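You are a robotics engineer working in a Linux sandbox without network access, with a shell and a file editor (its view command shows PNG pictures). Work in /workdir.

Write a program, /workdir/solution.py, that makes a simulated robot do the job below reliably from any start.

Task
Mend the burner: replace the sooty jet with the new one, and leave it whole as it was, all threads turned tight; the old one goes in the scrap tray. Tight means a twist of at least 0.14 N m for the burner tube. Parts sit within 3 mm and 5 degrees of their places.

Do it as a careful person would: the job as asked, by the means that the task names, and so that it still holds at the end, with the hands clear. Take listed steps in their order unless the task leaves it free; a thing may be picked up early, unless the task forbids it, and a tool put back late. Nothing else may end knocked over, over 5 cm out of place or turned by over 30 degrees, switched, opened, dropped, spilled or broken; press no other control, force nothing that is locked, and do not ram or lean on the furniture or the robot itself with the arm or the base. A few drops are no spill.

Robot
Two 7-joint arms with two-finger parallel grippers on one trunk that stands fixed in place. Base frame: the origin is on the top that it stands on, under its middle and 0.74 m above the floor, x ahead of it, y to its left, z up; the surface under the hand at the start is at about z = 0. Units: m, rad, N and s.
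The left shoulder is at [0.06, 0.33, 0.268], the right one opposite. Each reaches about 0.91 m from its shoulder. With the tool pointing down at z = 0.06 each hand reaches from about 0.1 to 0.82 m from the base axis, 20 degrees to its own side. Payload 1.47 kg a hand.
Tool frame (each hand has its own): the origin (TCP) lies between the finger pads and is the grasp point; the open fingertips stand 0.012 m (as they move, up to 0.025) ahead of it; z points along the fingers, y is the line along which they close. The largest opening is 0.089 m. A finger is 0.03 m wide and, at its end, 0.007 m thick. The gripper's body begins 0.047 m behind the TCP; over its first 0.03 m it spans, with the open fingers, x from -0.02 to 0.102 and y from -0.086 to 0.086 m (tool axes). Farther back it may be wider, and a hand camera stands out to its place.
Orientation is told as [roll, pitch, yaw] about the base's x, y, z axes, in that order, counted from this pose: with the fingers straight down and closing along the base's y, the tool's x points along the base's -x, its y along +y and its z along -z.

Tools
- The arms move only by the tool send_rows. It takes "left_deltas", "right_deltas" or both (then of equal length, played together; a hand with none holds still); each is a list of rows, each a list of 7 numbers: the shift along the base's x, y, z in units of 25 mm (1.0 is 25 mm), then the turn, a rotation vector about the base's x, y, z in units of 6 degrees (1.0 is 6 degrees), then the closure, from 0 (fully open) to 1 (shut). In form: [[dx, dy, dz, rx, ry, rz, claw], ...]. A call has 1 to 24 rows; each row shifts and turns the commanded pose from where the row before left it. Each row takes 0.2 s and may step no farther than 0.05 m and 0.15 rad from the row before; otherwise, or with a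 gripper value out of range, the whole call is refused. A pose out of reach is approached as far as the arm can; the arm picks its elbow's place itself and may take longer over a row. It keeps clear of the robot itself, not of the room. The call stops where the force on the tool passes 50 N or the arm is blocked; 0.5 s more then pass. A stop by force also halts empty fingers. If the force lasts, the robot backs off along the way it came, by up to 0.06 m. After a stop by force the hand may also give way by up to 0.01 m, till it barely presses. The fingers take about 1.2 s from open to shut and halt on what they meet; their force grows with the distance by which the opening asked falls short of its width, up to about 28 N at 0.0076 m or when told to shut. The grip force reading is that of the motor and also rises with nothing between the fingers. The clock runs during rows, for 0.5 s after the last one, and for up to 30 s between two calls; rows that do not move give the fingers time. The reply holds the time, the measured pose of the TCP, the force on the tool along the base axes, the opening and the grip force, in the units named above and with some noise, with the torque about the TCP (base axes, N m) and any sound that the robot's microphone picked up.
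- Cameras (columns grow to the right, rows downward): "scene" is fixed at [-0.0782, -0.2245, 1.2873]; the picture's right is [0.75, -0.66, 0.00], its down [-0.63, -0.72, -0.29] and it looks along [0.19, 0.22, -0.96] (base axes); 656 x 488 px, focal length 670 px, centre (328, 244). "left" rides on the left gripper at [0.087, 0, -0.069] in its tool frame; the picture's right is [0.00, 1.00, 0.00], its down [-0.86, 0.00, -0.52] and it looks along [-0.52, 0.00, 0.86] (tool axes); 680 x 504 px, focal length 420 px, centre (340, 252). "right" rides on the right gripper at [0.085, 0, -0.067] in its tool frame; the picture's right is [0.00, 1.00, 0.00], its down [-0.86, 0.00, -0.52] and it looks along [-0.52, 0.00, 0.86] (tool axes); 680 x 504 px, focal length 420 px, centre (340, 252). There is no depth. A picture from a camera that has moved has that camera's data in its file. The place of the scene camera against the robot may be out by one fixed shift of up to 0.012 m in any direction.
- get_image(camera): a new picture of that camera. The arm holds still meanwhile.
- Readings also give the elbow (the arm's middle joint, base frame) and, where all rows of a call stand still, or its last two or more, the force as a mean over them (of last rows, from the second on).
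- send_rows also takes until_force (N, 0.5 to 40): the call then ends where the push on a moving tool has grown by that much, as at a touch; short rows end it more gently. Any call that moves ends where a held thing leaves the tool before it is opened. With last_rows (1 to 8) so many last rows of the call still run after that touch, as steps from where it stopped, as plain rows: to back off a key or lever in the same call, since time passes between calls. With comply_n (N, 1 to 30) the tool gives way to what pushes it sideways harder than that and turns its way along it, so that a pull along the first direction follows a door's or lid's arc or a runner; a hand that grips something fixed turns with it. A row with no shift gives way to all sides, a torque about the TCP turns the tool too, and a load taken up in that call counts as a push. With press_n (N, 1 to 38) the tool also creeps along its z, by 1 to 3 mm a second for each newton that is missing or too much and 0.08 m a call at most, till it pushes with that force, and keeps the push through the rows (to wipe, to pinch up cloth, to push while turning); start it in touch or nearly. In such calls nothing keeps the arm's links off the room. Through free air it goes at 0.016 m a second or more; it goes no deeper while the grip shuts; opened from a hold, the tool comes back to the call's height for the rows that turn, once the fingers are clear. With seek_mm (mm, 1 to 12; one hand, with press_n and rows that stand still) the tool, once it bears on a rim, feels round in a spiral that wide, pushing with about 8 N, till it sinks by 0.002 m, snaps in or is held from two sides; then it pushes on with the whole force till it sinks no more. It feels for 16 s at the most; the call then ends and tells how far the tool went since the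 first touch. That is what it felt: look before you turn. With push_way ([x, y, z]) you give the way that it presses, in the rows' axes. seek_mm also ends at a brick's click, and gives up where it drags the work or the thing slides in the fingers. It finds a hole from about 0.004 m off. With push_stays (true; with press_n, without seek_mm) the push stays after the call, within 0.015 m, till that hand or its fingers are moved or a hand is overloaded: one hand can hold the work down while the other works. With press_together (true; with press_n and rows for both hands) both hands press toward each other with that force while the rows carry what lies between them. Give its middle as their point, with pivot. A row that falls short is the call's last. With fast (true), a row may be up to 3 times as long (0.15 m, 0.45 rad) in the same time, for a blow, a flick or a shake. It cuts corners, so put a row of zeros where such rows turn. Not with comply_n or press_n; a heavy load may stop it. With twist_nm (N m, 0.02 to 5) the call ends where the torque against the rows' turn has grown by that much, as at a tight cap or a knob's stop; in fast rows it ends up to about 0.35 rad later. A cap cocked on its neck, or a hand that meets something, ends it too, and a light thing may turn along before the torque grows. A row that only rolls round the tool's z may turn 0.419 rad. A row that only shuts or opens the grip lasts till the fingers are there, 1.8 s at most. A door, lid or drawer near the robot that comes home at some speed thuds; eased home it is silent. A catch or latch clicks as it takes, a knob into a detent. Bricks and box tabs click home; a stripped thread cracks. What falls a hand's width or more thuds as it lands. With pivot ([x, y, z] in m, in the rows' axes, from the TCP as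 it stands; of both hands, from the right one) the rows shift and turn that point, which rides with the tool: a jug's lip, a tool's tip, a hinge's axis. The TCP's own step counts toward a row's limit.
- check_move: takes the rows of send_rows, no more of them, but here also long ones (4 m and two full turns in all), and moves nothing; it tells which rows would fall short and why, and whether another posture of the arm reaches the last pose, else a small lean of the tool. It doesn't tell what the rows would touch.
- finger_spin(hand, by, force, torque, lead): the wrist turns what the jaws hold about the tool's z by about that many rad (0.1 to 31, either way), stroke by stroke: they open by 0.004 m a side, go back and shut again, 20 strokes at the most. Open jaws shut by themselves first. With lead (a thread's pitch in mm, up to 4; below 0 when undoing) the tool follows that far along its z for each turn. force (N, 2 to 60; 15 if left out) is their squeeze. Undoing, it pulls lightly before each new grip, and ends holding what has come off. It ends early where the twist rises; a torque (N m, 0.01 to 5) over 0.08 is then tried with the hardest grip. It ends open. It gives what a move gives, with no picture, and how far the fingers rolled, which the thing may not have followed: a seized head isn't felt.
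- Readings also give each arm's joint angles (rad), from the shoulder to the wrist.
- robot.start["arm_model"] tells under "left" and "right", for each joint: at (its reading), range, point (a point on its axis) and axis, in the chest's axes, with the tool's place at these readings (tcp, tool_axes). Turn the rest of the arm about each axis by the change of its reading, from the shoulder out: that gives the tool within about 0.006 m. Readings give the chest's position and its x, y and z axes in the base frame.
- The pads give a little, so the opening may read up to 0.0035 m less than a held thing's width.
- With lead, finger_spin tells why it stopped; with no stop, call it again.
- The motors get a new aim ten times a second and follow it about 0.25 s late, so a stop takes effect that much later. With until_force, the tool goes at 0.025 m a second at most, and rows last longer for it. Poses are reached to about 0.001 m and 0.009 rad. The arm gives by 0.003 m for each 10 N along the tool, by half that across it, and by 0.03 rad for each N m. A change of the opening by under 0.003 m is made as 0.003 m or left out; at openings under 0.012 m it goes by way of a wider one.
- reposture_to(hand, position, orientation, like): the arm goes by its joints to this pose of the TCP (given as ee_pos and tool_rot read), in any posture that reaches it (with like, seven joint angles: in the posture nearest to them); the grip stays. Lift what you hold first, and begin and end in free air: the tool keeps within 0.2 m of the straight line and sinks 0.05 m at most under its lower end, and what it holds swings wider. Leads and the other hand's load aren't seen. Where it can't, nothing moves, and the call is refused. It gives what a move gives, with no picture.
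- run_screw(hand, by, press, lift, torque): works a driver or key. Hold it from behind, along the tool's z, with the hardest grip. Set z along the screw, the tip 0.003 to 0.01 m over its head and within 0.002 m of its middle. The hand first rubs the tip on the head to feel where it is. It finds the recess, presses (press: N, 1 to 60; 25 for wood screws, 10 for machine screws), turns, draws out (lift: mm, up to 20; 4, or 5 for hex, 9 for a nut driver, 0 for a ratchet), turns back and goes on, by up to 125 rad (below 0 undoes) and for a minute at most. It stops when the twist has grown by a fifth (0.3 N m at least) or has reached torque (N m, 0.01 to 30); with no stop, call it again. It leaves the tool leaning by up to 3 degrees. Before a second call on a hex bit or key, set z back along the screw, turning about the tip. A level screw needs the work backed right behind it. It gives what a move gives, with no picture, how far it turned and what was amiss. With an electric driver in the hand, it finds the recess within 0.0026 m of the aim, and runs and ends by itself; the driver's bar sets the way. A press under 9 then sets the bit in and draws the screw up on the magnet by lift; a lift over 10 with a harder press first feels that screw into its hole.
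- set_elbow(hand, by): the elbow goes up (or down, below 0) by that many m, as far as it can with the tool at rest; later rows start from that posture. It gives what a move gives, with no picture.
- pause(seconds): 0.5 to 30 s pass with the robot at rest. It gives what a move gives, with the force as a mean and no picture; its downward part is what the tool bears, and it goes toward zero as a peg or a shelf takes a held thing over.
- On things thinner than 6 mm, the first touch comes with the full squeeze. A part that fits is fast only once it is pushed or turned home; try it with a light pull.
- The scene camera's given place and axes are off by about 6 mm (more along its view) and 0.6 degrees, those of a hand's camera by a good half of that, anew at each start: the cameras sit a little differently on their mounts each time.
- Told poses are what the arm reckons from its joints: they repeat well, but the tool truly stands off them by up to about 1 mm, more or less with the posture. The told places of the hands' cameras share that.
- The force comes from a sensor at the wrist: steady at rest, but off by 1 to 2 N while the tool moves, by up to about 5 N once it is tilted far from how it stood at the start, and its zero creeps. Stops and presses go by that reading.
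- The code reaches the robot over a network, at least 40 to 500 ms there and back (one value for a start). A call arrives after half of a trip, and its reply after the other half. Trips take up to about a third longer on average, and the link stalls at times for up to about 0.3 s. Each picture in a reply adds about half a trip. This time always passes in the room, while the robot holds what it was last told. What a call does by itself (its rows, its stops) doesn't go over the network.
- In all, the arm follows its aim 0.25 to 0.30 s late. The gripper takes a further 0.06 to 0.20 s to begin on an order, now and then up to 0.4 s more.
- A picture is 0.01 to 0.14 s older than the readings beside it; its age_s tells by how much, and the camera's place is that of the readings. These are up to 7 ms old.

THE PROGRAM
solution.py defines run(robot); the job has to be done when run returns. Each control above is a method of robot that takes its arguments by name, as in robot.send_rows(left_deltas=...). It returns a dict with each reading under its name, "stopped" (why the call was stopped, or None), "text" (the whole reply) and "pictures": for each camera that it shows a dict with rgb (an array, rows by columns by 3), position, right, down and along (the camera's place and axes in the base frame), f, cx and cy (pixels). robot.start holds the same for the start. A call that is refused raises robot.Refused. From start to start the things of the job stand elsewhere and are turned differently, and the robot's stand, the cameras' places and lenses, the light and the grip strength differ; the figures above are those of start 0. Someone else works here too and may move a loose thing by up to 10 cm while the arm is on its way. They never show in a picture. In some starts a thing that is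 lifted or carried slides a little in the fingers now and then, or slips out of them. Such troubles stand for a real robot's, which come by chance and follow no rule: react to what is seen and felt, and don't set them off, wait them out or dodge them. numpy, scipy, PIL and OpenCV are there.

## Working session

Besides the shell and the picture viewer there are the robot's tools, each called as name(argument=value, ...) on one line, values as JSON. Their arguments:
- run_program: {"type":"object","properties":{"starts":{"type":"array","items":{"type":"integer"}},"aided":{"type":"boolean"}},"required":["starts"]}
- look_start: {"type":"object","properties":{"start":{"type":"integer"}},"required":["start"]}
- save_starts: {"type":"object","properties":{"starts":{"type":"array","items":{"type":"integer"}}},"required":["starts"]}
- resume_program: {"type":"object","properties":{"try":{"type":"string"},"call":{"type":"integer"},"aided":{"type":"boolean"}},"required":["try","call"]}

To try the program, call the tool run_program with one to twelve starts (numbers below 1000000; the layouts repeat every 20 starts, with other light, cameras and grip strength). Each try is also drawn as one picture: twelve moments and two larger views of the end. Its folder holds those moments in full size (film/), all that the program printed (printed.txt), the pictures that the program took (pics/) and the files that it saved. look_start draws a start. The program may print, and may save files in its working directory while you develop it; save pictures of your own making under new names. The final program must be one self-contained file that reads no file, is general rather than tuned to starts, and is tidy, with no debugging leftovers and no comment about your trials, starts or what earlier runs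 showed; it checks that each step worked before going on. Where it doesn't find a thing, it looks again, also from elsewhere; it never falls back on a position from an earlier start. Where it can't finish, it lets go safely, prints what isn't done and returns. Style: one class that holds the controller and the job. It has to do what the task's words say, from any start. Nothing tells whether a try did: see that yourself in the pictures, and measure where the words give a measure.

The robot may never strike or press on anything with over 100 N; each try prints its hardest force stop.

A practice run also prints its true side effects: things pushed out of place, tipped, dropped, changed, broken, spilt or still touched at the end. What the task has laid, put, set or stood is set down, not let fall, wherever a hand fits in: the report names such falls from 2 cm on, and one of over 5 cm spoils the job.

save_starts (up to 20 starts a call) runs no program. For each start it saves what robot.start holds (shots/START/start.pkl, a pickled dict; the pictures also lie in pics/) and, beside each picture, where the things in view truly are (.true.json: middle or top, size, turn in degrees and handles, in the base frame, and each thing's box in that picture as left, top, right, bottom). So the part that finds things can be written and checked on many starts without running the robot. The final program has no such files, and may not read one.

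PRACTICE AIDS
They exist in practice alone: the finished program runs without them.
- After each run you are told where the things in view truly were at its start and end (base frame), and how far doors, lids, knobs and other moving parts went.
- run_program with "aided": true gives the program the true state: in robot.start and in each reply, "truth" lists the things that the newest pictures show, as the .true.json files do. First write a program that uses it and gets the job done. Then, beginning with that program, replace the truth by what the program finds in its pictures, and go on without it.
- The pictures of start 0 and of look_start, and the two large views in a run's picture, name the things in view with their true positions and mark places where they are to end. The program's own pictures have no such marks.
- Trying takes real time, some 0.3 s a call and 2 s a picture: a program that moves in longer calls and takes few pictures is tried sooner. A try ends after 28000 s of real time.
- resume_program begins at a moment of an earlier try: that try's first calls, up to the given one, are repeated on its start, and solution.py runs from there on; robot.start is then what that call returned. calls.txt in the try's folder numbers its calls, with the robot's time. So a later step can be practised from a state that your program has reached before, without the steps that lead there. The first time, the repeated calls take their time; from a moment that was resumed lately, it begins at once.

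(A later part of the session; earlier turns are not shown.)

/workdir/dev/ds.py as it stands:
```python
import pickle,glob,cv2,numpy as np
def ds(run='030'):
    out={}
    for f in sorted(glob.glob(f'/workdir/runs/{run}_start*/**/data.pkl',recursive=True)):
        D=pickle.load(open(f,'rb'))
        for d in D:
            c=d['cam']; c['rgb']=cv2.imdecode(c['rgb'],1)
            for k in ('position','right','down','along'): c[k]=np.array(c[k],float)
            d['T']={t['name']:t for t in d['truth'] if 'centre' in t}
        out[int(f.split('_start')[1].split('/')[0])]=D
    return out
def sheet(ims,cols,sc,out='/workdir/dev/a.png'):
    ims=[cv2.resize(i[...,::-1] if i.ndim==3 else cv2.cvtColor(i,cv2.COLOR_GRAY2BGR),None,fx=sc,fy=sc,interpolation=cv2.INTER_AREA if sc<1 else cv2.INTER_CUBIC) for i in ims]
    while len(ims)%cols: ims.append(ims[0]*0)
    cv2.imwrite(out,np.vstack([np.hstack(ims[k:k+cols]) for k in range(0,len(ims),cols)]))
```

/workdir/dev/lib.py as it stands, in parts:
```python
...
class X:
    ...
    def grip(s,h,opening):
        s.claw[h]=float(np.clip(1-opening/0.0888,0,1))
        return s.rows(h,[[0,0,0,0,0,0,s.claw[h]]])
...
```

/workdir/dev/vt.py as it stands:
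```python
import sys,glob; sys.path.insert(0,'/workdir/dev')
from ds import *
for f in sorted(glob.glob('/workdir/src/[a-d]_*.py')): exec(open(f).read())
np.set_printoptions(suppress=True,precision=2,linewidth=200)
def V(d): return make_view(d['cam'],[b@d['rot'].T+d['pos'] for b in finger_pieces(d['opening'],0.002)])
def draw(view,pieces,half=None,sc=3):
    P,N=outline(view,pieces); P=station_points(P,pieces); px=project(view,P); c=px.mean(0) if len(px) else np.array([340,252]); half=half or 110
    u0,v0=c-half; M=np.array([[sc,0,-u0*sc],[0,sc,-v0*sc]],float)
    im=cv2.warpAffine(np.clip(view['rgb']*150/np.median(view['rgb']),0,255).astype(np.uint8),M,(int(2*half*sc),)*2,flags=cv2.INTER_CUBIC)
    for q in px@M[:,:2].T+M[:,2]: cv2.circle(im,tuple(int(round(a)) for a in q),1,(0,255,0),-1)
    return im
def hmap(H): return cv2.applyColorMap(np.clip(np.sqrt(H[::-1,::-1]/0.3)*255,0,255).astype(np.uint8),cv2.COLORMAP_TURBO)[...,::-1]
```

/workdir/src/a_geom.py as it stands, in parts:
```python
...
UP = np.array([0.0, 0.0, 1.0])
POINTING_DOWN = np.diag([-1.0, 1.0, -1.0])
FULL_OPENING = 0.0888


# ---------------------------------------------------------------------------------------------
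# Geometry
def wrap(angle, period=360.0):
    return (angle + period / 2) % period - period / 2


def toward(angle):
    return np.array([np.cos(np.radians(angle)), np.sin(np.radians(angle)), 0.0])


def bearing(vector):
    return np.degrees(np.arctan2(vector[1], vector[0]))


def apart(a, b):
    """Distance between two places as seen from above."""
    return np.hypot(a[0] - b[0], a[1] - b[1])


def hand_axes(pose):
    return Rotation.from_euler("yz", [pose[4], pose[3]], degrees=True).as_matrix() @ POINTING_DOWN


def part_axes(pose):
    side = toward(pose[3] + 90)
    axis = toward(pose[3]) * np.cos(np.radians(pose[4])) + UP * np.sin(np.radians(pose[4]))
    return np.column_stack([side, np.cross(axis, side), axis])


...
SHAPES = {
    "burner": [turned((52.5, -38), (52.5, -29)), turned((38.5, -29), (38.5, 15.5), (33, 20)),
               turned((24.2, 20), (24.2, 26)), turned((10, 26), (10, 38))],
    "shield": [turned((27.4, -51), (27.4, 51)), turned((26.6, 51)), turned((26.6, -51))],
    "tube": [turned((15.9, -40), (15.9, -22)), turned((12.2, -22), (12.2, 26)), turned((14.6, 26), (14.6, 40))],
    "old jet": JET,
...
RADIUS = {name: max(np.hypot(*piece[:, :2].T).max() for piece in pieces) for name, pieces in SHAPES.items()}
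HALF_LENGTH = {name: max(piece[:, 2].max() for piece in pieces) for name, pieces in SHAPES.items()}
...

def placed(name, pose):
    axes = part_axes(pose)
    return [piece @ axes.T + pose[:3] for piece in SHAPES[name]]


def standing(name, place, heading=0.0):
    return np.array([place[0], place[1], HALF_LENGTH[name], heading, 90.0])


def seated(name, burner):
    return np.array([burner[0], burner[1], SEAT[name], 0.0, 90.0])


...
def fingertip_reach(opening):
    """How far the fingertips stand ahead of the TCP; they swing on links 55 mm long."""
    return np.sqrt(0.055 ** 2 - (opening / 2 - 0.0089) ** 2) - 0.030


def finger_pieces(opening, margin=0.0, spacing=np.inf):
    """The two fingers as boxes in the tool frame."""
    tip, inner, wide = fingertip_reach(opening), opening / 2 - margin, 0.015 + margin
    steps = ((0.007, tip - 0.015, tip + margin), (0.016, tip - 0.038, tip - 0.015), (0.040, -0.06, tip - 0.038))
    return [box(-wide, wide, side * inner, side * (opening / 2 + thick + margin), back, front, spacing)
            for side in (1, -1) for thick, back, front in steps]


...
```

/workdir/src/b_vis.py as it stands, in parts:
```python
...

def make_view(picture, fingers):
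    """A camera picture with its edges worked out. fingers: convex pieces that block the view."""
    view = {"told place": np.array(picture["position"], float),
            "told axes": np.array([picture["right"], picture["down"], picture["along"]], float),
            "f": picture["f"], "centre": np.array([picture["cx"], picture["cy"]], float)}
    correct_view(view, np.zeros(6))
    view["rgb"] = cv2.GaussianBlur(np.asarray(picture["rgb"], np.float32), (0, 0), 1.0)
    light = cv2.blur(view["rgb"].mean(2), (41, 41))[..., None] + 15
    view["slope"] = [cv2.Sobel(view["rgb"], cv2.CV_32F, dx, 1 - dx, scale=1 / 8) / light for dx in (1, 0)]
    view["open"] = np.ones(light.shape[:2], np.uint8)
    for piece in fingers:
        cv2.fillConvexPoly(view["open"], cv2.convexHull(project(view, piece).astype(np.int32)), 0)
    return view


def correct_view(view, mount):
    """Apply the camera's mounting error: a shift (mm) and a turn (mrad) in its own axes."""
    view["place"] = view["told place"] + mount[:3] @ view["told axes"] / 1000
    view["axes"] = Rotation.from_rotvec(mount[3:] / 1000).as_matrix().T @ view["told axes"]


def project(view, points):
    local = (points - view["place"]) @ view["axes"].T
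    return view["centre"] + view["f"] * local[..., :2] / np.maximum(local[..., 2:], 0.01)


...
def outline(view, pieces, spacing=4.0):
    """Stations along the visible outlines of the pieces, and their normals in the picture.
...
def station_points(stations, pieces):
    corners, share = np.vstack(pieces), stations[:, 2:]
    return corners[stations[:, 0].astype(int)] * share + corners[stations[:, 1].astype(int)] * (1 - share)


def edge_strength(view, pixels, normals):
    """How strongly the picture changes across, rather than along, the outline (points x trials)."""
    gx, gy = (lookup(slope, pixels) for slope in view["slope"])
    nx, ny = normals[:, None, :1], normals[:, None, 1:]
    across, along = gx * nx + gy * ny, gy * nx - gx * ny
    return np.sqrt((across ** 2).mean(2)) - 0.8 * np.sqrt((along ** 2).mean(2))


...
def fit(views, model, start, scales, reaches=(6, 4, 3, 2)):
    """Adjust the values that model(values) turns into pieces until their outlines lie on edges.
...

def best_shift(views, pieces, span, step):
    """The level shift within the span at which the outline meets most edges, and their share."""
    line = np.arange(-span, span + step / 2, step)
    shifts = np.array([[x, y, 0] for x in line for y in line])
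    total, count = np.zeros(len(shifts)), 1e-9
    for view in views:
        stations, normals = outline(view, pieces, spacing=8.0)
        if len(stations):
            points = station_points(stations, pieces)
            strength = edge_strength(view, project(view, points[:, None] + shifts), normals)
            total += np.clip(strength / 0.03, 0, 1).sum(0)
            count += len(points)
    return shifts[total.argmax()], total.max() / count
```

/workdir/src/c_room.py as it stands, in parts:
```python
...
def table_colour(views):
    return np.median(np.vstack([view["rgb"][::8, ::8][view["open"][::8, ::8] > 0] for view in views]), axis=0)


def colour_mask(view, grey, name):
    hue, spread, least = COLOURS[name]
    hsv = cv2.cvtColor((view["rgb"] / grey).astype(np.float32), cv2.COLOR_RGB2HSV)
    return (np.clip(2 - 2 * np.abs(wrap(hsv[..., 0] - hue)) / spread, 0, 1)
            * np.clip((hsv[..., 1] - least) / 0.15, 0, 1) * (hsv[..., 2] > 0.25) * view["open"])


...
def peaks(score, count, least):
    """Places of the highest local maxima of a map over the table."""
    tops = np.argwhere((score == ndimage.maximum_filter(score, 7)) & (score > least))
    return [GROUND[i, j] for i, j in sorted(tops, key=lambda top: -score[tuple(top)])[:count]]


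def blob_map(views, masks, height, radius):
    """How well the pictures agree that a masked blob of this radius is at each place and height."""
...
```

View /workdir/dev/a.png

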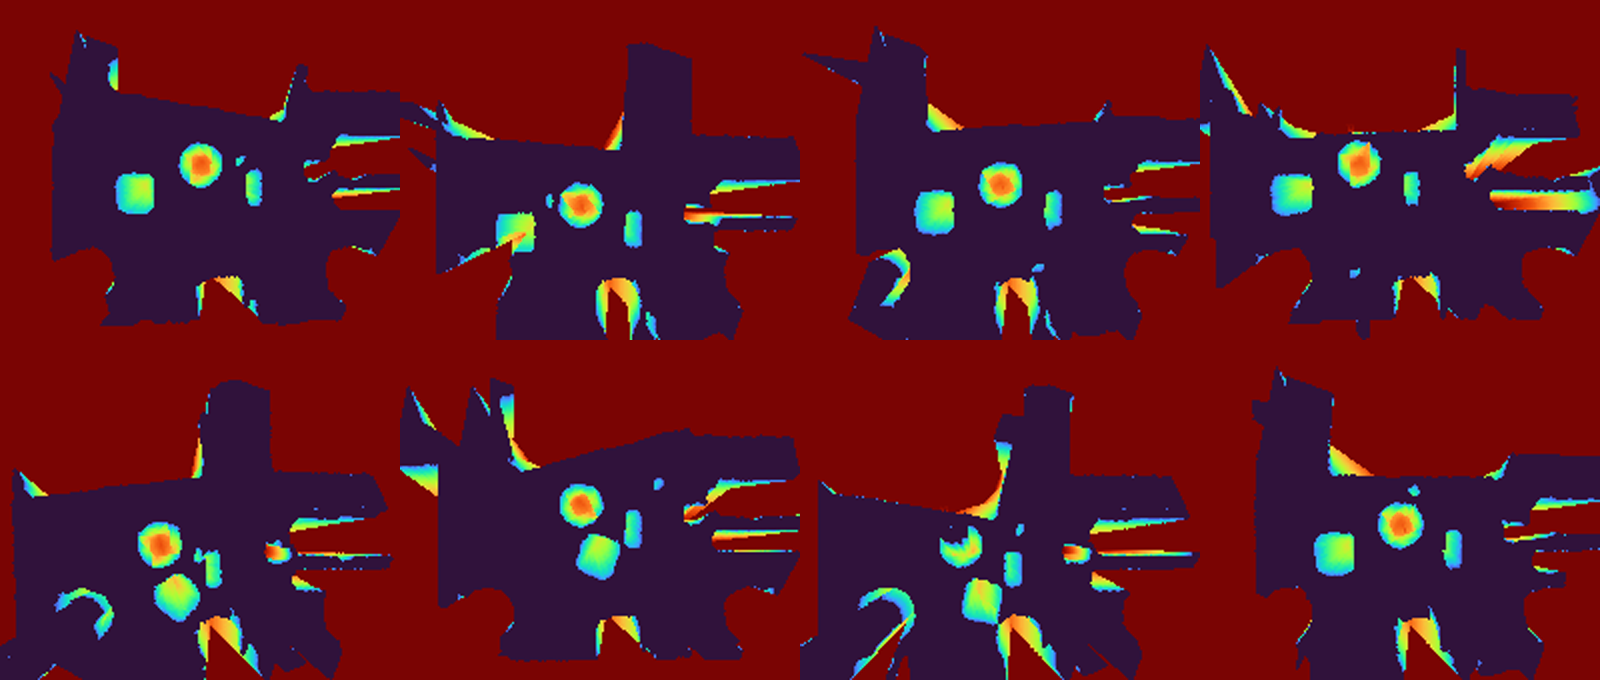

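```bash
cd /workdir; for f in e10 e11 e12; do echo "--- $f"; cat dev/$f.py; done; for r in 024 025 026; do echo == $r; cut -c1-200 runs/${r}_start16/printed.txt | head -32; done
```

```text
--- e10
def U(az): return np.array([np.cos(np.radians(az)),np.sin(np.radians(az)),0])
def run(robot):
    x=X(robot); x.quiet=True
    h,g='right','left'
    J=np.array([0.113,-0.131,0]); az=-148
    x.move(h,J+U(az)*0.002+0.04*Z,ori(az)); x.quiet=False
    x.move(h,J+U(az)*0.002+0.0265*Z,step=0.004,until_force=3); x.grip(h,0); x.pic(h); x.tell('new jet')
    x.by(h,[0,0,0.04]); x.pic(h); x.tell('new jet')
    S=np.array([0.16,-0.12,0])
    x.move(h,S+0.06*Z,ori(0)); x.move(h,S+0.034*Z); x.move(h,S+0.024*Z,step=0.002,until_force=2); x.grip(h,0.028); x.pic(h); x.tell('new jet')
    x.by(h,[0,0,0.02])
    R=frame(0,45,True)
    # lower corner of the finger: tool (-0.015, 0, 0.025)
    corner=S+U(0)*0.004+0.001*Z
    p=corner-R@np.array([-0.015,0,0.025])
    x.move(h,p+0.02*Z,R); x.pic(h); print(x.last['right_joint angles'])
    x.move(h,p-0.004*Z,R,step=0.002,until_force=2); x.by(h,[0,0,0.001]); x.pic(h); x.tell('new jet'); print('planned',p)
    x.grip(h,0); x.pic(h); x.tell('new jet')
    x.by(h,[0,0,0.03]); x.pic(h); x.tell('new jet')
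    x.quiet=True
    x.move(h,[0.2,-0.1,0.16],ori(0))
    B=np.array([0.284,0.045,0])
    R=frame(180,45,False)
    print(robot.check_move(right_deltas=x.plan(h,B+0.14*Z,R))['text'][:300])
    x.move(h,B+0.14*Z+[-0.005,0,0],R); x.pic(h); x.tell('new jet','bench burner'); print(x.last['right_joint angles'])
    x.move(g,B+[0,0.14,0.2],frame(90,55,False)); x.pic(g); x.pic('scene')
--- e11
def run(robot):
    x=X(robot); x.quiet=True
    h,g='right','left'
    az=-150.5; J=np.array([0.113,-0.131,0])
    G=J-U(az)*0.022
    x.move(h,G+0.04*Z,ori(az)); x.move(h,G+0.0263*Z,step=0.004,until_force=3); x.pic(h); x.grip(h,0); print(x.last['right_opening']); x.pic(h); x.tell('new jet')
    x.by(h,[0,0,0.04]); x.pic(h); x.tell('new jet')
    p0=x.cp[h].copy(); R0=x.cR[h].copy()
    S=np.array([0.16,-0.12,0])
    for i in range(4):
        x.move(h,S+0.066*Z,ori(0)); x.pic(h); x.tell('new jet'); print(x.last['right_opening'])
        if x.last['stopped']: break
        x.move(h,p0,R0); x.pic(h); x.tell('new jet'); print(x.last['right_opening'])
        if x.last['stopped']: break
--- e12
def run(robot):
    x=X(robot); x.quiet=True
    J=np.array(x.truth('new jet')['centre']); B=np.array(x.truth('bench burner')['centre'])*[1,1,0]
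    h='right'
    x.move('left',[0.2,0.45,0.3])
    x.grip(h,0.03)
    x.move(h,[J[0],J[1],0.28],ori(-90)); x.move(h,J+[0,0,0.2]); c=x.pic(h); x.tell('new jet','bench burner','scrap tray'); J=np.array(x.truth('new jet')['centre'])
    p,a,b=fitjet(c,J); az=p[2]; print('fit',p,a,b)
    yaw=(az+180)%180-180; 
    x.move(h,J+[0,0,0.2],ori(yaw)); x.move(h,J+[0,0,0.05]); x.pic(h); x.tell('new jet'); J=np.array(x.truth('new jet')['centre'])
    x.move(h,J+[0,0,0.04]); x.move(h,J*[1,1,0]+0.0263*Z,step=0.005,until_force=3); x.grip(h,0); print('op',x.last['right_opening'])
    x.by(h,[0,0,0.05]); p0=x.cp[h].copy(); t0=x.last['time_s']
    def shake(name,n):
        for i in range(n):
            if x.last['stopped']: break
            x.move(h,p0+[0,0,0.03],ori(yaw+40),n=12); 
            if x.last['stopped']: break
            x.move(h,p0,ori(yaw),n=12); x.pic(h); t=x.truth(name); print('  ',round(x.last['time_s']-t0,1),x.last['right_opening'],(np.array(t['centre'])-x.pos(h))*1000,t['tilt'])
        x.pic(h); x.tell(name); print('END',name,round(x.last['time_s']-t0,1))
    shake('new jet',5)
    if not x.last['stopped']: x.move(h,p0*[1,1,0]+0.0265*Z)
    x.grip(h,0.03); x.move(h,p0*[1,1,0]+0.25*Z); x.grip(h,0.0888); yaw=-90
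    x.move(h,B+0.25*Z,ori(yaw)); x.pic(h); x.tell('bench burner'); B=np.array(x.truth('bench burner')['centre'])*[1,1,0]
    x.move(h,B+0.25*Z); x.move(h,B+0.135*Z); x.grip(h,0); x.move(h,B+0.25*Z); p0=x.cp[h].copy(); t0=x.last['time_s']
    shake('wind shield',5)
== 024
more -8.5 [-1.7, -2.5, 9.8] 0.24 [(0.038, -88.0), (0.104, 152.0)]
more -13.4 [-1.3, -1.6, 10.4] 0.29 [(0.038, -88.0), (0.104, 150.0)]
more -18.6 [0.3, 1.3, 6.9] 0.28 [(0.038, -88.0), (0.104, 150.0)]
more -23.2 [0.3, 0.0, 9.0] 0.39 [(0.038, -88.0), (0.104, 150.0)]
more -28.6 [-1.3, -2.0, 9.7] 0.31 [(0.038, -88.0), (0.104, 150.0)]
more -33.7 [0.3, 1.0, 7.3] 0.3 [(0.038, -88.0), (0.104, 150.0)]
more -38.4 [0.5, 0.3, 8.4] 0.33 [(0.038, -88.0), (0.104, 150.0)]
more -43.1 [0.0, 0.4, 8.1] 0.43 [(0.038, -88.0), (0.104, 150.0)]
more -48.6 [-0.2, 0.1, 8.8] 0.34 [(0.038, -88.0), (0.104, 149.0)]
more -53.5 [0.5, 1.0, 8.2] 0.27 [(0.038, -88.0), (0.104, 149.0)]
more -58.7 [-0.2, -0.9, 10.3] 0.36 [(0.038, -88.0), (0.104, 149.0)]
more -63.6 [0.5, 0.0, 9.1] 0.4 [(0.038, -88.0), (0.104, 149.0)]
== 025
[rows] t=146.3 r p=[209.5 160.5  76.1] r=[-0.2 -0.2 14. ] F=[0.2, 0.0, 0.2] T=[-0.02, 0.02, 0.01] op=28.3 gf=28.0 stopped in row 5 (right hand): the force on the tool changed by as much as was asked; 
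[0.899, -0.133, -0.656, 2.822, 1.274, 0.663, 0.672]
[rows] t=180.2 r p=[334.5 140.3 134.4] r=[ -0.2 -11.8  90. ] F=[0.6, 0.3, 0.0] T=[-0.03, 0.09, 0.03] op=13.5 gf=28.1 heard: pop
0.0135
[rows] t=194.5 r p=[265.  305.9  43. ] r=[ -0.3   0.2 135.1] F=[0.5, 0.5, 1.1] T=[0.0, 0.06, 0.01] op=12.0 gf=27.4 stopped in row 6 (right hand): the force on the tool changed by as much as was asked;
every row is in reach
[0.695, 0.211, 0.803, 2.505, -0.923, 1.164, 2.728]
    TRUE new jet [0.221, -0.048, 0.006] yaw -104.0 tilt 90 ; sooty jet [0.239, 0.317, 0.01] yaw -164.0 tilt 90 ; bench burner [0.334, 0.145, 0.038] yaw -88.0 tilt 0
== 026
[rows] t=206.4 r p=[212.7 -42.8  37.5] r=[ -0.2  45.  149.7] F=[0.2, 0.5, 0.2] T=[-0.01, 0.01, -0.03] op=26.5 gf=0.0 
[rows] t=208.9 r p=[212.7 -43.   27.8] r=[ -0.2  45.1 149.7] F=[0.3, 0.2, 0.8] T=[0.01, 0.04, -0.02] op=26.5 gf=0.1 stopped in row 7 (right hand): the force on the tool changed by as much as was asked
[rows] t=210.2 r p=[212.7 -43.2  29. ] r=[ -0.2  45.1 149.6] F=[0.5, 0.2, 0.0] T=[0.0, 0.03, -0.04] op=26.5 gf=0.1 
[rows] t=212.8 r p=[212.6 -43.2  29. ] r=[ -0.2  45.1 149.7] F=[0.6, 0.1, 0.1] T=[-0.01, 0.04, -0.04] op=13.5 gf=27.8 
    TRUE new jet [0.221, -0.048, 0.006] yaw 71.0 tilt 90
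[rows] t=214.9 r p=[212.8 -43.9  78.3] r=[ -0.2  45.1 149.6] F=[0.5, 0.1, 0.0] T=[0.02, 0.03, -0.02] op=13.5 gf=27.9 
    TRUE new jet [0.221, -0.048, 0.056] yaw 72.0 tilt 90
off [-0.0093 -0.0005  0.0222]
-90 every row is in reach
-60 every row is in reach
-45 every row is in reach
180 right hand would fall short: row 5, 6 (row 5: the arm would meet the robot's body; short by 0.013 m and 0.279 rad; another posture of the arm reaches the last pose)
    TRUE new jet [0.334, 0.146, 0.113] yaw -79.0 tilt 1 ; bench burner [0.334, 0.145, 0.038] yaw -88.0 tilt 0
[0.365, 0.225, 0.56, 2.29, 1.339, 0.45, 1.091]
[rows] t=226.7 l p=[251.8 283.8 188.7] r=[  2.2 -29.9 -52.7] F=[0.1, -0.3, 0.3] T=[0.07, 0.04, 0.0] op=88.4 gf=0.1 left hand out of reach, approached as far as the arm can: row 8 (row 8: the arm would
```

```bash
cd /workdir; for r in 021 022 023 027; do echo == $r; sed -n '/^def run/,$p' runs/${r}_start16/solution.py | cut -c1-260; cut -c1-170 runs/${r}_start16/printed.txt | head -24; done
```

```text
== 021
def run(robot):
    x=X(robot); x.quiet=True
    B=np.array(x.truth('bench burner')['centre'])*[1,1,0]
    h='right'
    x.move('left',[0.2,0.45,0.3])
    x.move(h,B+0.25*Z,ori(-90)); x.move(h,B+0.135*Z); x.grip(h,0); x.move(h,B+0.235*Z)
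    S=B+[0.03,-0.15,0]
    x.move(h,S+0.235*Z); x.move(h,S+0.085*Z); x.move(h,S+0.07*Z,step=0.003,until_force=3); x.grip(h,0.075); x.move(h,S+0.2*Z); x.grip(h,0.04)
    x.move(h,B+0.2*Z); x.turn(h,-160); x.move(h,B+0.14*Z+[0.0005,0,0])
    def tell(tag):
        x.pic(h); l=x.last; print(tag,x.pos(h)*1000,np.degrees(l['right_tool_rot'][2]).round(),l['right_wrist_force'],l['right_ft_torque'][2],l['right_opening'],[(t['centre'],t['yaw']) for t in (x.truth('bench burner'),x.truth('burner tube')) if t])
    for i in range(6):
        x.grip(h,0); tell('shut')
        x.rows(h,[[0,0,0,0,0,0,1]]*4,press_n=12); tell('press')
        x.turn(h,264,rate=22,press_n=12); tell('turned')
        x.by(h,[0,0,0.009],step=0.003,until_force=15); tell('pull')
        if not x.last['stopped']: break
        x.grip(h,0.04); x.turn(h,-264,rate=22); x.move(h,B+0.14*Z+[0.0005,0,0],ori(-250))
[rows] t=18.9 r p=[365.9  -4.7  76.7] r=[ -0.1   0.  -90. ] F=[0.5, 0.1, 0.2] T=[-0.04, 0.04, 0.01] op=54.9 gf=27.6 stopped in row 5 (right hand): the force on the tool c
shut [335.3 144.  140.4] 110.0 [0.4, 0.0, 0.2] 0.01 0.0289 [([0.335, 0.145, 0.038], -90.0), ([0.335, 0.145, 0.104], -90.0)]
press [335.4 144.1 140.4] 110.0 [-3.1, -6.3, 12.4] 0.02 0.0289 [([0.335, 0.145, 0.038], -90.0), ([0.335, 0.145, 0.104], -90.0)]
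turned [334.4 145.7 141.6] 14.0 [-3.1, -5.8, 13.5] -0.03 0.0283 [([0.335, 0.145, 0.038], -90.0), ([0.335, 0.145, 0.105], 169.0)]
pull [334.7 144.8 141.7] 14.0 [0.3, 2.3, -3.6] 0.04 0.0283 [([0.335, 0.145, 0.038], -90.0), ([0.335, 0.144, 0.106], 169.0)]
== 022
def run(robot):
    x=X(robot); x.quiet=True
    B=np.array([0.335,0.145,0]); h='right'
    def tell(tag):
        x.pic(h); l=x.last; print(tag,l['time_s'],x.pos(h)*1000,np.degrees(l['right_tool_rot']).round(1),l['right_wrist_force'],l['right_ft_torque'][2],l['right_opening'],[(t['centre'],t['yaw'],t['tilt']) for t in (x.truth('bench burner'),x.truth('burner tube'
    def relax():
        for i in range(4):
            F=np.array(x.last['right_wrist_force'])
            if np.hypot(*F[:2])<1.2: break
            x.rows(h,[[F[0]/6000/.025,F[1]/6000/.025,0,0,0,0,1],[0,0,0,0,0,0,1]]); print('   relax',x.last['right_wrist_force'])
    for i,kw in enumerate([dict(comply_n=1),dict(comply_n=2,press_n=10),dict(press_n=10),dict(comply_n=3)]):
        x.sync(h); x.move(h,B+0.141*Z+[0.0,0.0012,0],ori(-250))
        x.grip(h,0)
        x.rows(h,[[0,0,0,0,0,0,1]]*4,press_n=10); relax(); tell('press'); print(kw)
        for k in range(2):
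            try: x.turn(h,132,rate=22,**kw); tell('turned')
            except robot.Refused as e: print('refused',e); x.turn(h,132,rate=22)
        x.grip(h,0.04); x.turn(h,-264,rate=22); tell('open')
   relax [-2.2, -1.3, 9.3]
   relax [-2.1, -1.3, 9.3]
   relax [-2.1, -1.3, 9.3]
   relax [0.1, -0.7, 8.7]
press 41.6 [334.6 146.6 140.5] [ -0.1   0.1 110. ] [0.1, -0.7, 8.7] 0.12 0.0289 [([0.335, 0.145, 0.038], -90.0, 0), ([0.335, 0.145, 0.104], -90.0, 0)]
{'comply_n': 1}
turned 44.7 [334.4 144.6 141.1] [  -0.1   -0.2 -117.7] [0.3, -2.0, 3.4] -0.01 0.0289 [([0.335, 0.145, 0.038], -90.0, 0), ([0.335, 0.145, 0.105], 42.0, 0)]
turned 47.9 [334.1 146.  142.3] [ 0.2 -0.1 14.4] [0.8, 3.4, 0.0] 0.04 0.0289 [([0.333, 0.146, 0.038], -87.0, 0), ([0.333, 0.146, 0.106], 174.0, 0)]
open 53.9 [334.3 145.  142.3] [ -0.1  -0.1 109.9] [0.3, 0.3, 0.1] 0.01 0.0395 [([0.333, 0.146, 0.038], -87.0, 0), ([0.333, 0.146, 0.105], 174.0, 0)]
   relax [-4.0, -4.5, 8.9]
   relax [-1.8, -1.7, 7.8]
   relax [-1.6, -1.7, 7.8]
   relax [-1.6, -1.7, 7.7]
press 65.0 [333.1 145.7 140.4] [ -0.1  -0.2 110. ] [-1.6, -1.7, 7.7] 0.04 0.0283 [([0.333, 0.146, 0.038], -87.0, 0), ([0.333, 0.146, 0.105], 174.0, 0)]
{'comply_n': 2, 'press_n': 10}
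turned 68.1 [333.2 146.9 140.9] [   0.    -0.1 -117.7] [-2.1, 0.6, 11.2] -0.03 0.0283 [([0.333, 0.146, 0.038], -87.0, 0), ([0.333, 0.146, 0.106], -54.0, 0)]
turned 71.1 [332.2 146.5 141.9] [ 0.1 -0.2 14.2] [-3.1, -0.8, 11.4] -0.02 0.0283 [([0.333, 0.146, 0.038], -87.0, 0), ([0.333, 0.146, 0.106], 78.0, 0)]
open 77.3 [332.6 144.  135.3] [ -0.6   0.2 110. ] [0.4, 0.4, 0.2] 0.01 0.0403 [([0.333, 0.146, 0.038], -87.0, 0), ([0.333, 0.146, 0.107], 78.0, 0)]
   relax [-3.7, -4.3, 10.4]
   relax [-2.1, -2.3, 9.5]
   relax [-2.0, -2.2, 9.5]
   relax [-1.2, 0.8, 8.4]
press 88.6 [333.2 145.5 139.9] [ -0.1  -0.3 110.2] [-1.2, 0.8, 8.4] 0.03 0.0283 [([0.333, 0.146, 0.038], -87.0, 0), ([0.333, 0.146, 0.107], 78.0, 0)]
{'press_n': 10}
== 023
def run(robot):
    x=X(robot); x.quiet=True
    B=np.array([0.334,0.145,0]); h='right'; kw=dict(comply_n=2,press_n=10)
    def tell(tag):
        x.pic(h); l=x.last; print(tag,(x.pos(h)*1000).round(1),np.degrees(l['right_tool_rot']).round(1),l['right_wrist_force'],l['right_ft_torque'][2],[(t['centre'],t['yaw'],t['tilt']) for t in (x.truth('bench burner'),x.truth('burner tube')) if t])
    still=[[0,0,0,0,0,0,1]]
    x.move(h,B+0.144*Z,ori(-250)); x.grip(h,0); x.rows(h,still*5,**kw); tell('press')
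    for k in range(3): x.turn(h,88,rate=22,**kw); tell('turned')
    x.by(h,[0,0,0.012],step=0.003); tell('pull')
    if x.last['right_wrist_force'][2]<-2.5: return
    x.sync(h); x.move(h,B+0.19*Z,ori(14)); tell('up')
    x.move(h,B+0.16*Z+[0.001,0.001,0]); x.move(h,B+0.135*Z+[0.001,0.001,0],step=0.003,until_force=3); tell('down')
    for i in range(7):
        x.rows(h,still*4,**kw); tell('press')
        x.turn(h,-264,rate=15,twist_nm=0.08,**kw); tell('turned')
        if x.last['stopped']: break
        x.grip(h,0.04); x.turn(h,264,rate=22); x.sync(h); x.move(h,B+0.142*Z,ori(14)); x.grip(h,0)
    x.call('pause',h,seconds=0.5); tell('rest')
    for i in range(3):
        x.turn(h,-3,**kw); x.call('pause',h,seconds=0.5); tell('more')
        if x.last['right_ft_torque'][2]>0.25: break
press [333.8 145.5 144.2] [  0.    0.1 110.2] [0.5, 0.1, 8.6] 0.01 [([0.334, 0.145, 0.038], -88.0, 0), ([0.334, 0.145, 0.109], -113.0, 0)]
turned [333.8 146.2 144.3] [   0.1    0.3 -161.8] [0.3, -1.0, 11.6] 0.0 [([0.334, 0.145, 0.038], -88.0, 0), ([0.334, 0.146, 0.109], -25.0, 0)]
turned [333.2 146.4 144.7] [  0.5   0.1 -73.8] [-1.0, -1.3, 10.8] -0.01 [([0.334, 0.145, 0.038], -88.0, 0), ([0.334, 0.146, 0.109], 63.0, 0)]
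turned [333.  146.1 144.8] [ 0.2 -0.5 14. ] [0.0, -1.3, 11.5] -0.01 [([0.334, 0.145, 0.038], -88.0, 0), ([0.334, 0.146, 0.109], 150.0, 0)]
pull [332.8 144.6 149.1] [ 0.4 -0.5 14.1] [0.4, 2.0, -1.5] 0.01 [([0.334, 0.145, 0.038], -88.0, 0), ([0.334, 0.144, 0.113], 150.0, 0)]
up [334.8 143.8 191.3] [-0.2 -0.2 14. ] [0.2, 0.3, -1.0] 0.01 [([0.334, 0.145, 0.038], -88.0, 0), ([0.334, 0.144, 0.155], 150.0, 0)]
[rows] t=144.7 r p=[334.7 145.2 151.5] r=[-0.1 -0.1 14. ] F=[-0.4, 0.6, -0.3] T=[0.0, 0.12, 0.01] op=28.3 gf=27.5 stopped in row 6 (right hand): the force on the tool cha
down [334.7 145.2 151.5] [-0.1 -0.1 14. ] [-0.4, 0.6, -0.3] 0.01 [([0.334, 0.145, 0.038], -88.0, 0), ([0.335, 0.145, 0.116], 150.0, 0)]
press [334.1 145.3 145.2] [-0.3 -0.1 14.3] [-3.8, -3.7, 7.0] 0.05 [([0.334, 0.144, 0.038], -88.0, 0), ([0.335, 0.145, 0.109], 150.0, 0)]
turned [334.5 144.3 143.1] [  0.   -0.3 110.1] [-1.5, -2.0, 7.6] 0.05 [([0.334, 0.144, 0.038], -88.0, 0), ([0.334, 0.144, 0.108], -114.0, 0)]
press [334.2 144.6 142.2] [-0.2  0.3 13.9] [0.9, 1.1, 7.8] 0.01 [([0.334, 0.144, 0.038], -88.0, 0), ([0.334, 0.144, 0.108], -114.0, 0)]
turned [334.6 144.4 140.7] [  0.    0.2 109.8] [-0.4, -0.1, 8.9] 0.04 [([0.334, 0.144, 0.038], -88.0, 0), ([0.335, 0.144, 0.107], -18.0, 0)]
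press [334.1 144.7 141.3] [ 0.1  0.1 13.7] [0.5, -0.2, 7.9] 0.02 [([0.334, 0.144, 0.038], -88.0, 0), ([0.334, 0.144, 0.107], -18.0, 0)]
turned [334.5 144.4 139.7] [ -0.2  -0.2 109.6] [-0.2, -1.1, 8.3] 0.04 [([0.335, 0.144, 0.038], -88.0, 0), ([0.335, 0.144, 0.106], 78.0, 0)]
press [334.1 144.6 142. ] [-0.1 -0.6 13.8] [0.4, 0.5, 7.3] 0.02 [([0.335, 0.144, 0.038], -88.0, 0), ([0.335, 0.144, 0.106], 78.0, 0)]
turned [334.2 144.5 140.2] [ -0.5   0.4 109.8] [0.7, -2.0, 10.6] 0.08 [([0.335, 0.144, 0.038], -88.0, 0), ([0.334, 0.144, 0.104], 174.0, 0)]
press [334.  144.9 141.4] [-0.1 -0.2 13.8] [0.4, -0.5, 9.7] 0.03 [([0.335, 0.144, 0.038], -88.0, 0), ([0.334, 0.144, 0.104], 174.0, 0)]
[rows] t=217.2 r p=[333.9 144.9 141.4] r=[-0.1 -0.2  4.5] F=[-0.3, 0.0, 1.0] T=[-0.04, 0.01, -0.14] op=28.9 gf=28.1 stopped in row 2 (right hand): the torque grew by the 
turned [333.9 144.9 141.4] [-0.1 -0.2  4.5] [-0.3, 0.0, 1.0] -0.14 [([0.334, 0.144, 0.038], -87.0, 0), ([0.334, 0.144, 0.104], 165.0, 0)]
rest [333.9 144.9 141.4] [-0.1 -0.2  4.5] [-0.7, -0.2, 0.7] -0.11 [([0.334, 0.144, 0.038], -87.0, 0), ([0.334, 0.144, 0.104], 165.0, 0)]
more [333.9 145.1 141.4] [-0.2 -0.2  2.1] [-1.9, -4.1, 8.1] 0.17 [([0.334, 0.144, 0.038], -87.0, 0), ([0.334, 0.145, 0.104], 163.0, 0)]
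more [333.8 145.1 141.3] [-0.1 -0.3 -0.7] [-1.3, -1.0, 8.1] 0.18 [([0.334, 0.145, 0.038], -87.0, 0), ([0.334, 0.145, 0.104], 160.0, 0)]
more [333.8 145.1 141.3] [ 0.  -0.4 -3.7] [-1.4, -1.7, 9.9] 0.2 [([0.334, 0.145, 0.038], -87.0, 0), ([0.334, 0.145, 0.104], 157.0, 0)]
== 027
def run(robot):
    x=X(robot); x.quiet=True
    B=np.array([0.334,0.145,0]); h,g='right','left'
    off=np.array([-0.0093,-0.0005,0.0222])
    def tell(tag):
        x.pic(h); l=x.last; print(tag,((x.pos(h)+x.rot(h)@off-B)*1000).round(1),l['right_wrist_force'],l['right_opening'],[(t['centre'],t['yaw'],t['tilt']) for t in (x.truth('bench burner'),x.truth('new jet')) if t])
    R=frame(-35,45,False)
    x.move(h,B+0.15*Z-R@off,R); x.move(h,B+0.098*Z-R@off+[0.0015,0,0],R); tell('over'); print(x.last['right_joint angles'])
    x.move(h,B+0.078*Z-R@off+[0.0015,0,0],R,step=0.002,until_force=3); tell('touch')
    for f in (4,8,12,16):
        x.rows(h,[[0,0,0,0,0,0,1]]*6,press_n=f,push_way=[0,0,-1],comply_n=1.5); tell('press %d'%f)
    x.grip(h,0.026); tell('open'); x.sync(h); x.by(h,[0,0,0.04]); tell('up')
over [ 2.  -0.3 97.3] [-0.2, 0.0, 0.3] 0.0125 [([0.334, 0.145, 0.038], -88.0, 0), ([0.334, 0.145, 0.098], -3.0, 2)]
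[0.328, 0.599, 0.48, 1.789, 0.579, 1.07, 1.019]
[rows] t=225.3 r p=[354.  131.5  96.8] r=[  0.4 -44.9 144.7] F=[-0.3, 0.0, 0.3] T=[-0.01, -0.02, 0.01] op=12.0 gf=27.6 stopped in row 8 (right hand): the force on the too
touch [ 2.  -0.4 87.6] [-0.3, 0.0, 0.3] 0.012 [([0.334, 0.145, 0.038], -88.0, 0), ([0.334, 0.145, 0.089], -3.0, 1)]
press 4 [ 2.  -0.4 86.4] [-0.5, -0.6, 4.8] 0.012 [([0.334, 0.145, 0.038], -88.0, 0), ([0.334, 0.145, 0.088], -3.0, 1)]
press 8 [ 2.3 -0.5 85.3] [0.1, -0.2, 7.0] 0.012 [([0.334, 0.145, 0.038], -88.0, 0), ([0.334, 0.145, 0.086], -4.0, 1)]
press 12 [ 2.3 -0.6 85.1] [0.2, 1.4, 9.8] 0.012 [([0.334, 0.145, 0.038], -88.0, 0), ([0.334, 0.145, 0.086], -4.0, 1)]
press 16 [ 2.3 -0.7 84.9] [-0.6, -0.2, 14.5] 0.012 [([0.334, 0.145, 0.038], -88.0, 0), ([0.334, 0.145, 0.086], -3.0, 1)]
open [ 2.2 -0.8 84.8] [-0.2, 0.0, 0.4] 0.026 [([0.334, 0.145, 0.038], -88.0, 0), ([0.334, 0.145, 0.086], -3.0, 1)]
up [  1.1  -2.5 117.2] [-0.2, 0.0, 0.6] 0.026 [([0.334, 0.145, 0.038], -88.0, 0), ([0.334, 0.145, 0.086], -3.0, 1)]
```

```bash
cd /workdir; python - <<'E'
s=open('src/a_geom.py').read()
s+='''

def neutral_yaw(hand, place):
    """The yaw at which the wrist is in the middle of its range of roll."""
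    return bearing(np.asarray(place)[:2] - SHOULDERS[hand]) + 180


def unwound(hand, pose):
    """The same pose, its yaw counted so that the wrist reaches it without passing its stop."""
    neutral = neutral_yaw(hand, pose)
    return np.array([*pose[:3], neutral + wrap(pose[3] - neutral), pose[4]])


def raised(pose, height):
    return np.asarray(pose, float) + [0, 0, height, 0, 0]


def interpolate(corners, step, turn):
    """Poses from the first corner (left out) to the last, at most this step and turn apart."""
    path = []
    for a, b in itertools.pairwise(corners):
        count = int(np.ceil(max(np.linalg.norm((b - a)[:3]) / step, np.linalg.norm((b - a)[3:]) / turn)))
        path += [a + (b - a) * (k + 1) / count for k in range(count)]
    return path or [corners[-1]]


def grasp_pose(name, part, yaw, tilt):
    """Where the hand grips a standing part by its upper end, or a lying one from the side."""
    axes, tip = hand_axes([0, 0, 0, yaw, tilt]), fingertip_reach(2 * RADIUS[name])
    if abs(part[4]) > 45:
        place = part[:3] + UP * (HALF_LENGTH[name] - HANDLING[name]["depth"]) - axes[:, 2] * tip
    else:
        slant = np.clip(tilt / 30, -1, 1)
        lowest = (part[:3] + toward(part[3]) * HANDLING[name]["toward top"] * abs(slant)
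                  - UP * min(RADIUS[name] - 0.002, 0.016))
        place = lowest - axes @ [-0.015 * slant, 0, tip]
    return np.array([*place, yaw, tilt])


def grip_of(pose, part):
    """How a part sits in a hand: its middle along the tool's x and z, and its pitch with the hand upright."""
    local, axis = (part[:3] - pose[:3]) @ hand_axes(pose), part_axes(part)[:, 2]
    return np.array([local[0], local[2], np.degrees(np.arctan2(axis[2], axis @ toward(pose[3]))) + pose[4]])


def carried(pose, grip):
    """The pose of a part that a hand holds."""
    return np.array([*(pose[:3] + hand_axes(pose) @ [grip[0], 0, grip[1]]), pose[3], grip[2] - pose[4]])


def holding(grip, middle, yaw, tilt):
    """The pose of a hand that holds its part's middle at the given point."""
    return np.array([*(middle[:3] - hand_axes([0, 0, 0, yaw, tilt]) @ [grip[0], 0, grip[1]]), yaw, tilt])


def aiming(point, distance, yaw, tilt):
    """The pose of a hand whose camera sees the point a little above the middle of its picture."""
    sight = np.array([-0.62, 0, 0.785])
    return np.array([*(point[:3] - hand_axes([0, 0, 0, yaw, tilt]) @ (CAMERA + distance * sight)), yaw, tilt])


def distance_to_part(points, name, pose):
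    """How near the points come to a part, its pieces taken as cylinders."""
    local = (points - pose[:3]) @ part_axes(pose)
    radial, least = np.hypot(local[:, 0], local[:, 1]), np.inf
    for piece in SHAPES[name]:
        beside = radial - np.hypot(piece[:, 0], piece[:, 1]).max()
        beyond = np.maximum(local[:, 2] - piece[:, 2].max(), piece[:, 2].min() - local[:, 2])
        least = min(least, np.where((beside > 0) & (beyond > 0), np.hypot(beside, beyond),
                                    np.maximum(beside, beyond)).min())
    return least
'''
s=s.replace('FULL_OPENING = 0.0888\n','''FULL_OPENING = 0.0888
CAMERA = np.array([0.086, 0.0, -0.069])
SHOULDERS = {"left": np.array([0.06, 0.33]), "right": np.array([0.06, -0.33])}
''')
s=s.replace('''

def placed(''','''
# For each part: the opening that clears it, the widths it may read in the fingers, how far the
# fingertips reach down a standing part, and how far off its middle a slanted hand takes a lying one.
JET_HANDLING = {"opening": 0.028, "widths": (0.009, 0.0155), "depth": 0.016, "toward top": 0.002}
HANDLING = {
    "shield": {"opening": 0.080, "widths": (0.049, 0.058), "depth": 0.046, "toward top": 0.022},
    "tube": {"opening": 0.046, "widths": (0.020, 0.034), "depth": 0.026, "toward top": 0.026},
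    "old jet": JET_HANDLING,
    "new jet": JET_HANDLING,
}


def placed(''',1)
open('src/a_geom.py','w').write(s)

s=open('src/b_vis.py').read()
s=s.replace('''def make_view(picture, fingers):
    """A camera picture with its edges worked out. fingers: convex pieces that block the view."""''','''def make_view(picture, mount):
    """A camera picture with its edges worked out."""''').replace('correct_view(view, np.zeros(6))','correct_view(view, mount)')
s=s.replace('''    for piece in fingers:
        cv2.fillConvexPoly(view["open"], cv2.convexHull(project(view, piece).astype(np.int32)), 0)
    return view
''','''    return view


def blocked(view, pieces):
    """The view without the pixels that these convex pieces cover."""
    mask = view["open"].copy()
    for piece in pieces:
        if ((piece - view["place"]) @ view["axes"][2]).min() > 0.01:
            cv2.fillConvexPoly(mask, cv2.convexHull(project(view, piece).astype(np.int32)), 0)
    return {**view, "open": mask}
''')
i=s.index('def best_shift')
s=s[:i]+'''def level_shifts(span, step):
    line = np.arange(-span, span + step / 2, step)
    return np.array([[x, y, 0] for x in line for y in line])


def best_shift(views, pieces, shifts):
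    """The shift at which the outline of the pieces meets most edges, and their share."""
    total, count = np.zeros(len(shifts)), 10.0
    for view in views:
        stations, normals = outline(view, pieces, spacing=6.0)
        if len(stations):
            points = station_points(stations, pieces)
            strength = edge_strength(view, project(view, points[:, None] + shifts), normals)
            total += np.clip(strength / 0.03, 0, 1).sum(0)
            count += len(points)
    return shifts[total.argmax()], total.max() / count
'''
open('src/b_vis.py','w').write(s)
s=open('dev/vt.py').read()
s=s.replace("def V(d): return make_view(d['cam'],[b@d['rot'].T+d['pos'] for b in finger_pieces(d['opening'],0.002)])","def V(d,mount=np.zeros(6)): return blocked(make_view(d['cam'],mount),[b@d['rot'].T+d['pos'] for b in finger_pieces(d['opening'],0.002)])")
open('dev/vt.py','w').write(s)
E
cat > src/d_find.py <<'E'


# ---------------------------------------------------------------------------------------------
# Recognising the parts

def burner_pieces(place, top):
    """The visible pieces of the burner and of the outermost part on it, if any."""
    pieces = placed("burner", standing("burner", place))
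    if top is None:
        return pieces
    return pieces[:{"shield": 2, "tube": 3}.get(top, 4)] + placed(top, seated(top, place))


def calibrate(views, place, mount):
    """Fit the whole burner's place and the camera's mounting error together, to views from all round."""
    pieces = burner_pieces(place, "shield")
    views = [view for view in views if len(outline(view, pieces)[0]) > 60]
    if len(views) < 2:
        return place, mount, 0.0
    shifts = [best_shift([view], pieces, level_shifts(0.024, 0.0015))[0][:2] for view in views]
    effects = np.vstack([np.column_stack([np.eye(2), -view["axes"].T[:2]]) for view in views])
    first = least_squares(lambda v: np.concatenate([effects @ v - np.ravel(shifts), 0.3 * v[2:]]), np.zeros(5),
                          loss="soft_l1", f_scale=0.002).x
    views = [dict(view) for view in views]

    def model(values):
        for view in views:
            correct_view(view, values[2:])
        return burner_pieces(values, "shield")

    start = [*(place[:2] + first[:2]), *(mount[:3] + 1000 * first[2:]), *mount[3:]]
    values, quality = fit(views, model, start, [0.005, 0.005, 3, 3, 3, 5, 5, 5], (8, 6, 4, 3, 2, 2))
    return standing("burner", values), values[2:], quality


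def rest_poses(name, place, floor=0.0):
    """The ways in which a part may have come to rest at a place."""
    if name == "burner":
        return [standing(name, place)]
    if name == "tray":
        return [standing(name, place, heading) for heading in range(0, 90, 10)]
    height = floor + (0.006 if "jet" in name else RADIUS[name])
    upright = raised(standing(name, place), floor)
    return ([np.array([place[0], place[1], height, heading, 0.0]) for heading in range(0, 360, 15)]
            + [upright, upright * [1, 1, 1, 1, -1]])


def match(views, name, guesses, span):
    """The best fitting pose within the span round the guesses, and how well it fits."""
    shifts, rough = level_shifts(span, max(0.001, span / 16)), []
    for guess in guesses:
        shift, share = best_shift(views, placed(name, guess), shifts)
        rough.append((share, guess + [*shift, 0, 0]))
    fits = []
    for _, pose in sorted(rough, key=lambda entry: -entry[0])[:4]:
        turns = name == "tray" or abs(pose[4]) < 45
        fits.append(fit(views, lambda values: placed(name, values), pose, [0.003, 0.003, 0, 8 * turns, 0], (4, 3, 2, 2)))
    return max(fits, key=lambda entry: entry[1])
E
cat > /tmp/t.py <<'E'
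import sys,time; sys.path.insert(0,'/workdir/dev')
from vt import *
D=ds('030'); ims=[]
for s,L in D.items():
    W=[V(d) for d in L[:9]]; grey=table_colour(W[:5]); T={}
    for d in L[:9]: T.update(d['T'])
    Bt=np.array(T['bench burner']['centre']); t=time.time()
    P=peaks(blob_map(W[:5],[colour_mask(w,grey,'burner') for w in W[:5]],0.04,0.04),4,0.1)
    R=[calibrate(W[:5],p,np.zeros(6)) for p in P]; B,m,q=max(R,key=lambda r:r[2])
    print(s,[round(r[2],2) for r in R],(B[:2]-Bt[:2])*1000,m,round(time.time()-t,1))
    for sel in ([0,1,2,3,4,5,7],[0,1,2,3,4,5,6,7,8]):
        for w in W: correct_view(w,m)
        B2,m2,q=calibrate([W[i] for i in sel],B,m)
        for w in W: correct_view(w,m2)
        o=[]
        for n,tn in (('new jet','new jet'),('tray','scrap tray')):
            J=np.array(T[tn]['centre']); p,qq=match(W[:5],n,rest_poses(n,J+[.003,-.002,0]),0.008); o.append(f"{n} {(p[:2]-J[:2])*1000} {p[3]:.0f}/{T[tn]['yaw']} {qq:.2f}")
        print('    ',round(q,2),(B2[:2]-Bt[:2])*1000,m2,*o)
E
python /tmp/t.py
```

```text
101 [np.float64(0.61), np.float64(0.26), np.float64(0.33)] [ 0.12 -1.08] [-4.89  2.07  1.36  6.88 -0.4   3.74] 1.0
     0.59 [-0.62 -0.58] [-2.82  2.64 -1.11  6.65 -5.76  0.05] new jet [-4.05  3.42] 0/-127.0 0.45 tray [1.44 0.72] 0/-90.0 0.55
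     0.61 [-0.65 -0.55] [-2.83  2.69 -1.16  6.96 -5.63  0.33] new jet [-2.56 -1.1 ] 0/-127.0 0.45 tray [1.51 0.83] 0/-90.0 0.55
102 [np.float64(0.25), np.float64(0.65), np.float64(0.18), np.float64(0.28)] [0.69 0.55] [ 2.22  2.01 -3.34 -1.54  5.9  -1.84] 1.4
     0.64 [ 0.25 -0.  ] [ 2.97  2.56 -3.13 -0.4   2.77 -2.97] new jet [-0.3   0.31] 182/110.0 0.45 tray [0.62 0.98] 0/-90.0 0.57
     0.65 [ 0.4  -0.14] [ 2.78  2.74 -3.26 -0.45  3.6  -2.66] new jet [ 0.08 -0.11] 0/110.0 0.45 tray [0.78 0.67] 0/-90.0 0.57
104 [np.float64(0.63), 0.0, np.float64(0.17), np.float64(0.32)] [ 1.07 -0.18] [-1.24  2.31 -1.58 -6.04 13.56 -0.43] 1.1
     0.59 [ 0.77 -0.09] [ 2.58  2.78 -1.36 -4.87  4.5  -1.76] new jet [-2.5 -0.7] 99/-153.0 0.52 tray [2.38 1.61] 0/-90.0 0.53
     0.61 [1.02 0.06] [ 2.47  3.27 -1.12 -3.39  5.42 -2.14] new jet [-2.17 -0.61] 99/-153.0 0.52 tray [2.42 1.82] 0/-90.0 0.53
106 [np.float64(0.68), 0.0, np.float64(0.28), np.float64(0.28)] [0.09 1.54] [  2.7    1.23   3.05  -7.96 -18.31  -2.72] 1.1
     0.64 [-0.14  1.41] [-1.29  3.51  1.81 -2.75 -9.75 -0.86] new jet [-2.59 -0.33] 295/38.0 0.46 tray [1.02 4.45] 0/-90.0 0.57
     0.66 [-0.14  1.38] [-1.49  3.71  1.57 -2.43 -8.54 -0.19] new jet [-2.49 -0.28] 294/38.0 0.47 tray [1.14 4.58] 0/-90.0 0.60
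109 [np.float64(0.71), np.float64(0.25), np.float64(0.16), np.float64(0.28)] [0.12 0.94] [  2.15  -2.34   1.35  -9.91 -11.48  -2.05] 1.4
     0.68 [-0.16  0.64] [-1.57  1.18  2.38 -0.38 -3.04 -0.85] new jet [0.24 0.89] 166/-87.0 0.52 tray [2.05 0.26] 51/51.0 0.52
     0.67 [-0.08  0.57] [-1.72  1.35  2.02 -0.52 -1.82 -0.9 ] new jet [0.13 0.15] 172/-87.0 0.49 tray [1.96 0.2 ] 51/51.0 0.51
110 [np.float64(0.72), np.float64(0.25), np.float64(0.31), np.float64(0.24)] [ 0.73 -0.5 ] [ 6.24 -0.36 -4.7  -4.98 -6.29  3.35] 1.0
     0.66 [ 0.35 -0.51] [ 4.46  0.93 -6.68 -2.43 -2.77  4.09] new jet [ 1.43 -1.72] 134/-118.0 0.63 tray [ 1.29 -0.02] 69/-112.0 0.60
     0.67 [ 0.35 -0.53] [ 4.28  1.02 -6.79 -2.4  -1.56  5.  ] new jet [ 1.61 -1.57] 134/-118.0 0.61 tray [1.64 0.16] 69/-112.0 0.61
113 [np.float64(0.22), np.float64(0.76), np.float64(0.2), np.float64(0.27)] [-0.78 -0.56] [  1.26  -1.13 -11.45  -5.59  -5.53  -0.83] 1.2
     0.71 [-0.65 -0.53] [ -1.38   3.05 -11.07   4.61   1.46  -0.54] new jet [ 0.06 -1.02] 335/81.0 0.57 tray [-2.01  0.13] 81/80.0 0.47
     0.71 [-0.63 -0.71] [ -1.51   3.22 -11.79   4.34   2.26  -0.39] new jet [ 0.28 -1.31] 335/81.0 0.54 tray [-1.05 -0.14] 81/80.0 0.48
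118 [0.0, np.float64(0.66), np.float64(0.32), np.float64(0.25)] [0.61 0.33] [-1.2   0.83 -3.59 -3.53  9.13  6.61] 0.9
     0.63 [0.26 0.43] [ 1.6   2.36 -3.53  0.7   1.93  6.66] new jet [ 2.31 -0.09] 242/-11.0 0.51 tray [0.59 2.31] 0/-90.0 0.56
     0.65 [0.32 0.36] [ 1.41  2.5  -3.34  0.83  2.75  7.15] new jet [-0.54  0.27] 0/-11.0 0.51 tray [0.86 2.37] 0/-90.0 0.56
```

```bash
cd /workdir; cat > /tmp/t.py <<'E'
import sys,time; sys.path.insert(0,'/workdir/dev')
from vt import *
D=ds('030'); ims=[]; M={}
for s,L in D.items():
    W=[V(d) for d in L[:9]]; T={}
    for d in L[:9]: T.update(d['T'])
    B,m,q=calibrate(W,np.array(T['bench burner']['centre']),np.zeros(6)); M[s]=(B,m)
    if s in (101,106,113,110):
        d=L[1]; w=make_view(d['cam'],m); o=d['opening']/2; tip=fingertip_reach(d['opening'])
        for side in (-1,1):
            P=box(-.015,.015,side*o,side*(o+.007),tip-.015,tip)@d['rot'].T+d['pos']; px=project(w,P); c=project(w,np.array([0,side*(o+.004),tip-.008])@d['rot'].T+d['pos']); sc=2.4; h=85
            A=np.array([[sc,0,-(c[0]-h)*sc],[0,sc,-(c[1]-h)*sc]]); im=cv2.warpAffine((np.clip(d['cam']['rgb']/160,0,1)**0.5*255).astype(np.uint8),A,(int(2*h*sc),)*2,flags=cv2.INTER_CUBIC)
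            for p in px@A[:,:2].T+A[:,2]: cv2.circle(im,tuple(int(round(a)) for a in p),2,(0,255,0),-1)
            ims.append(im)
pickle.dump(M,open('dev/X030.pkl','wb'))
sheet(ims,4,1)
E
python /tmp/t.py
```

```text
(no output)
```

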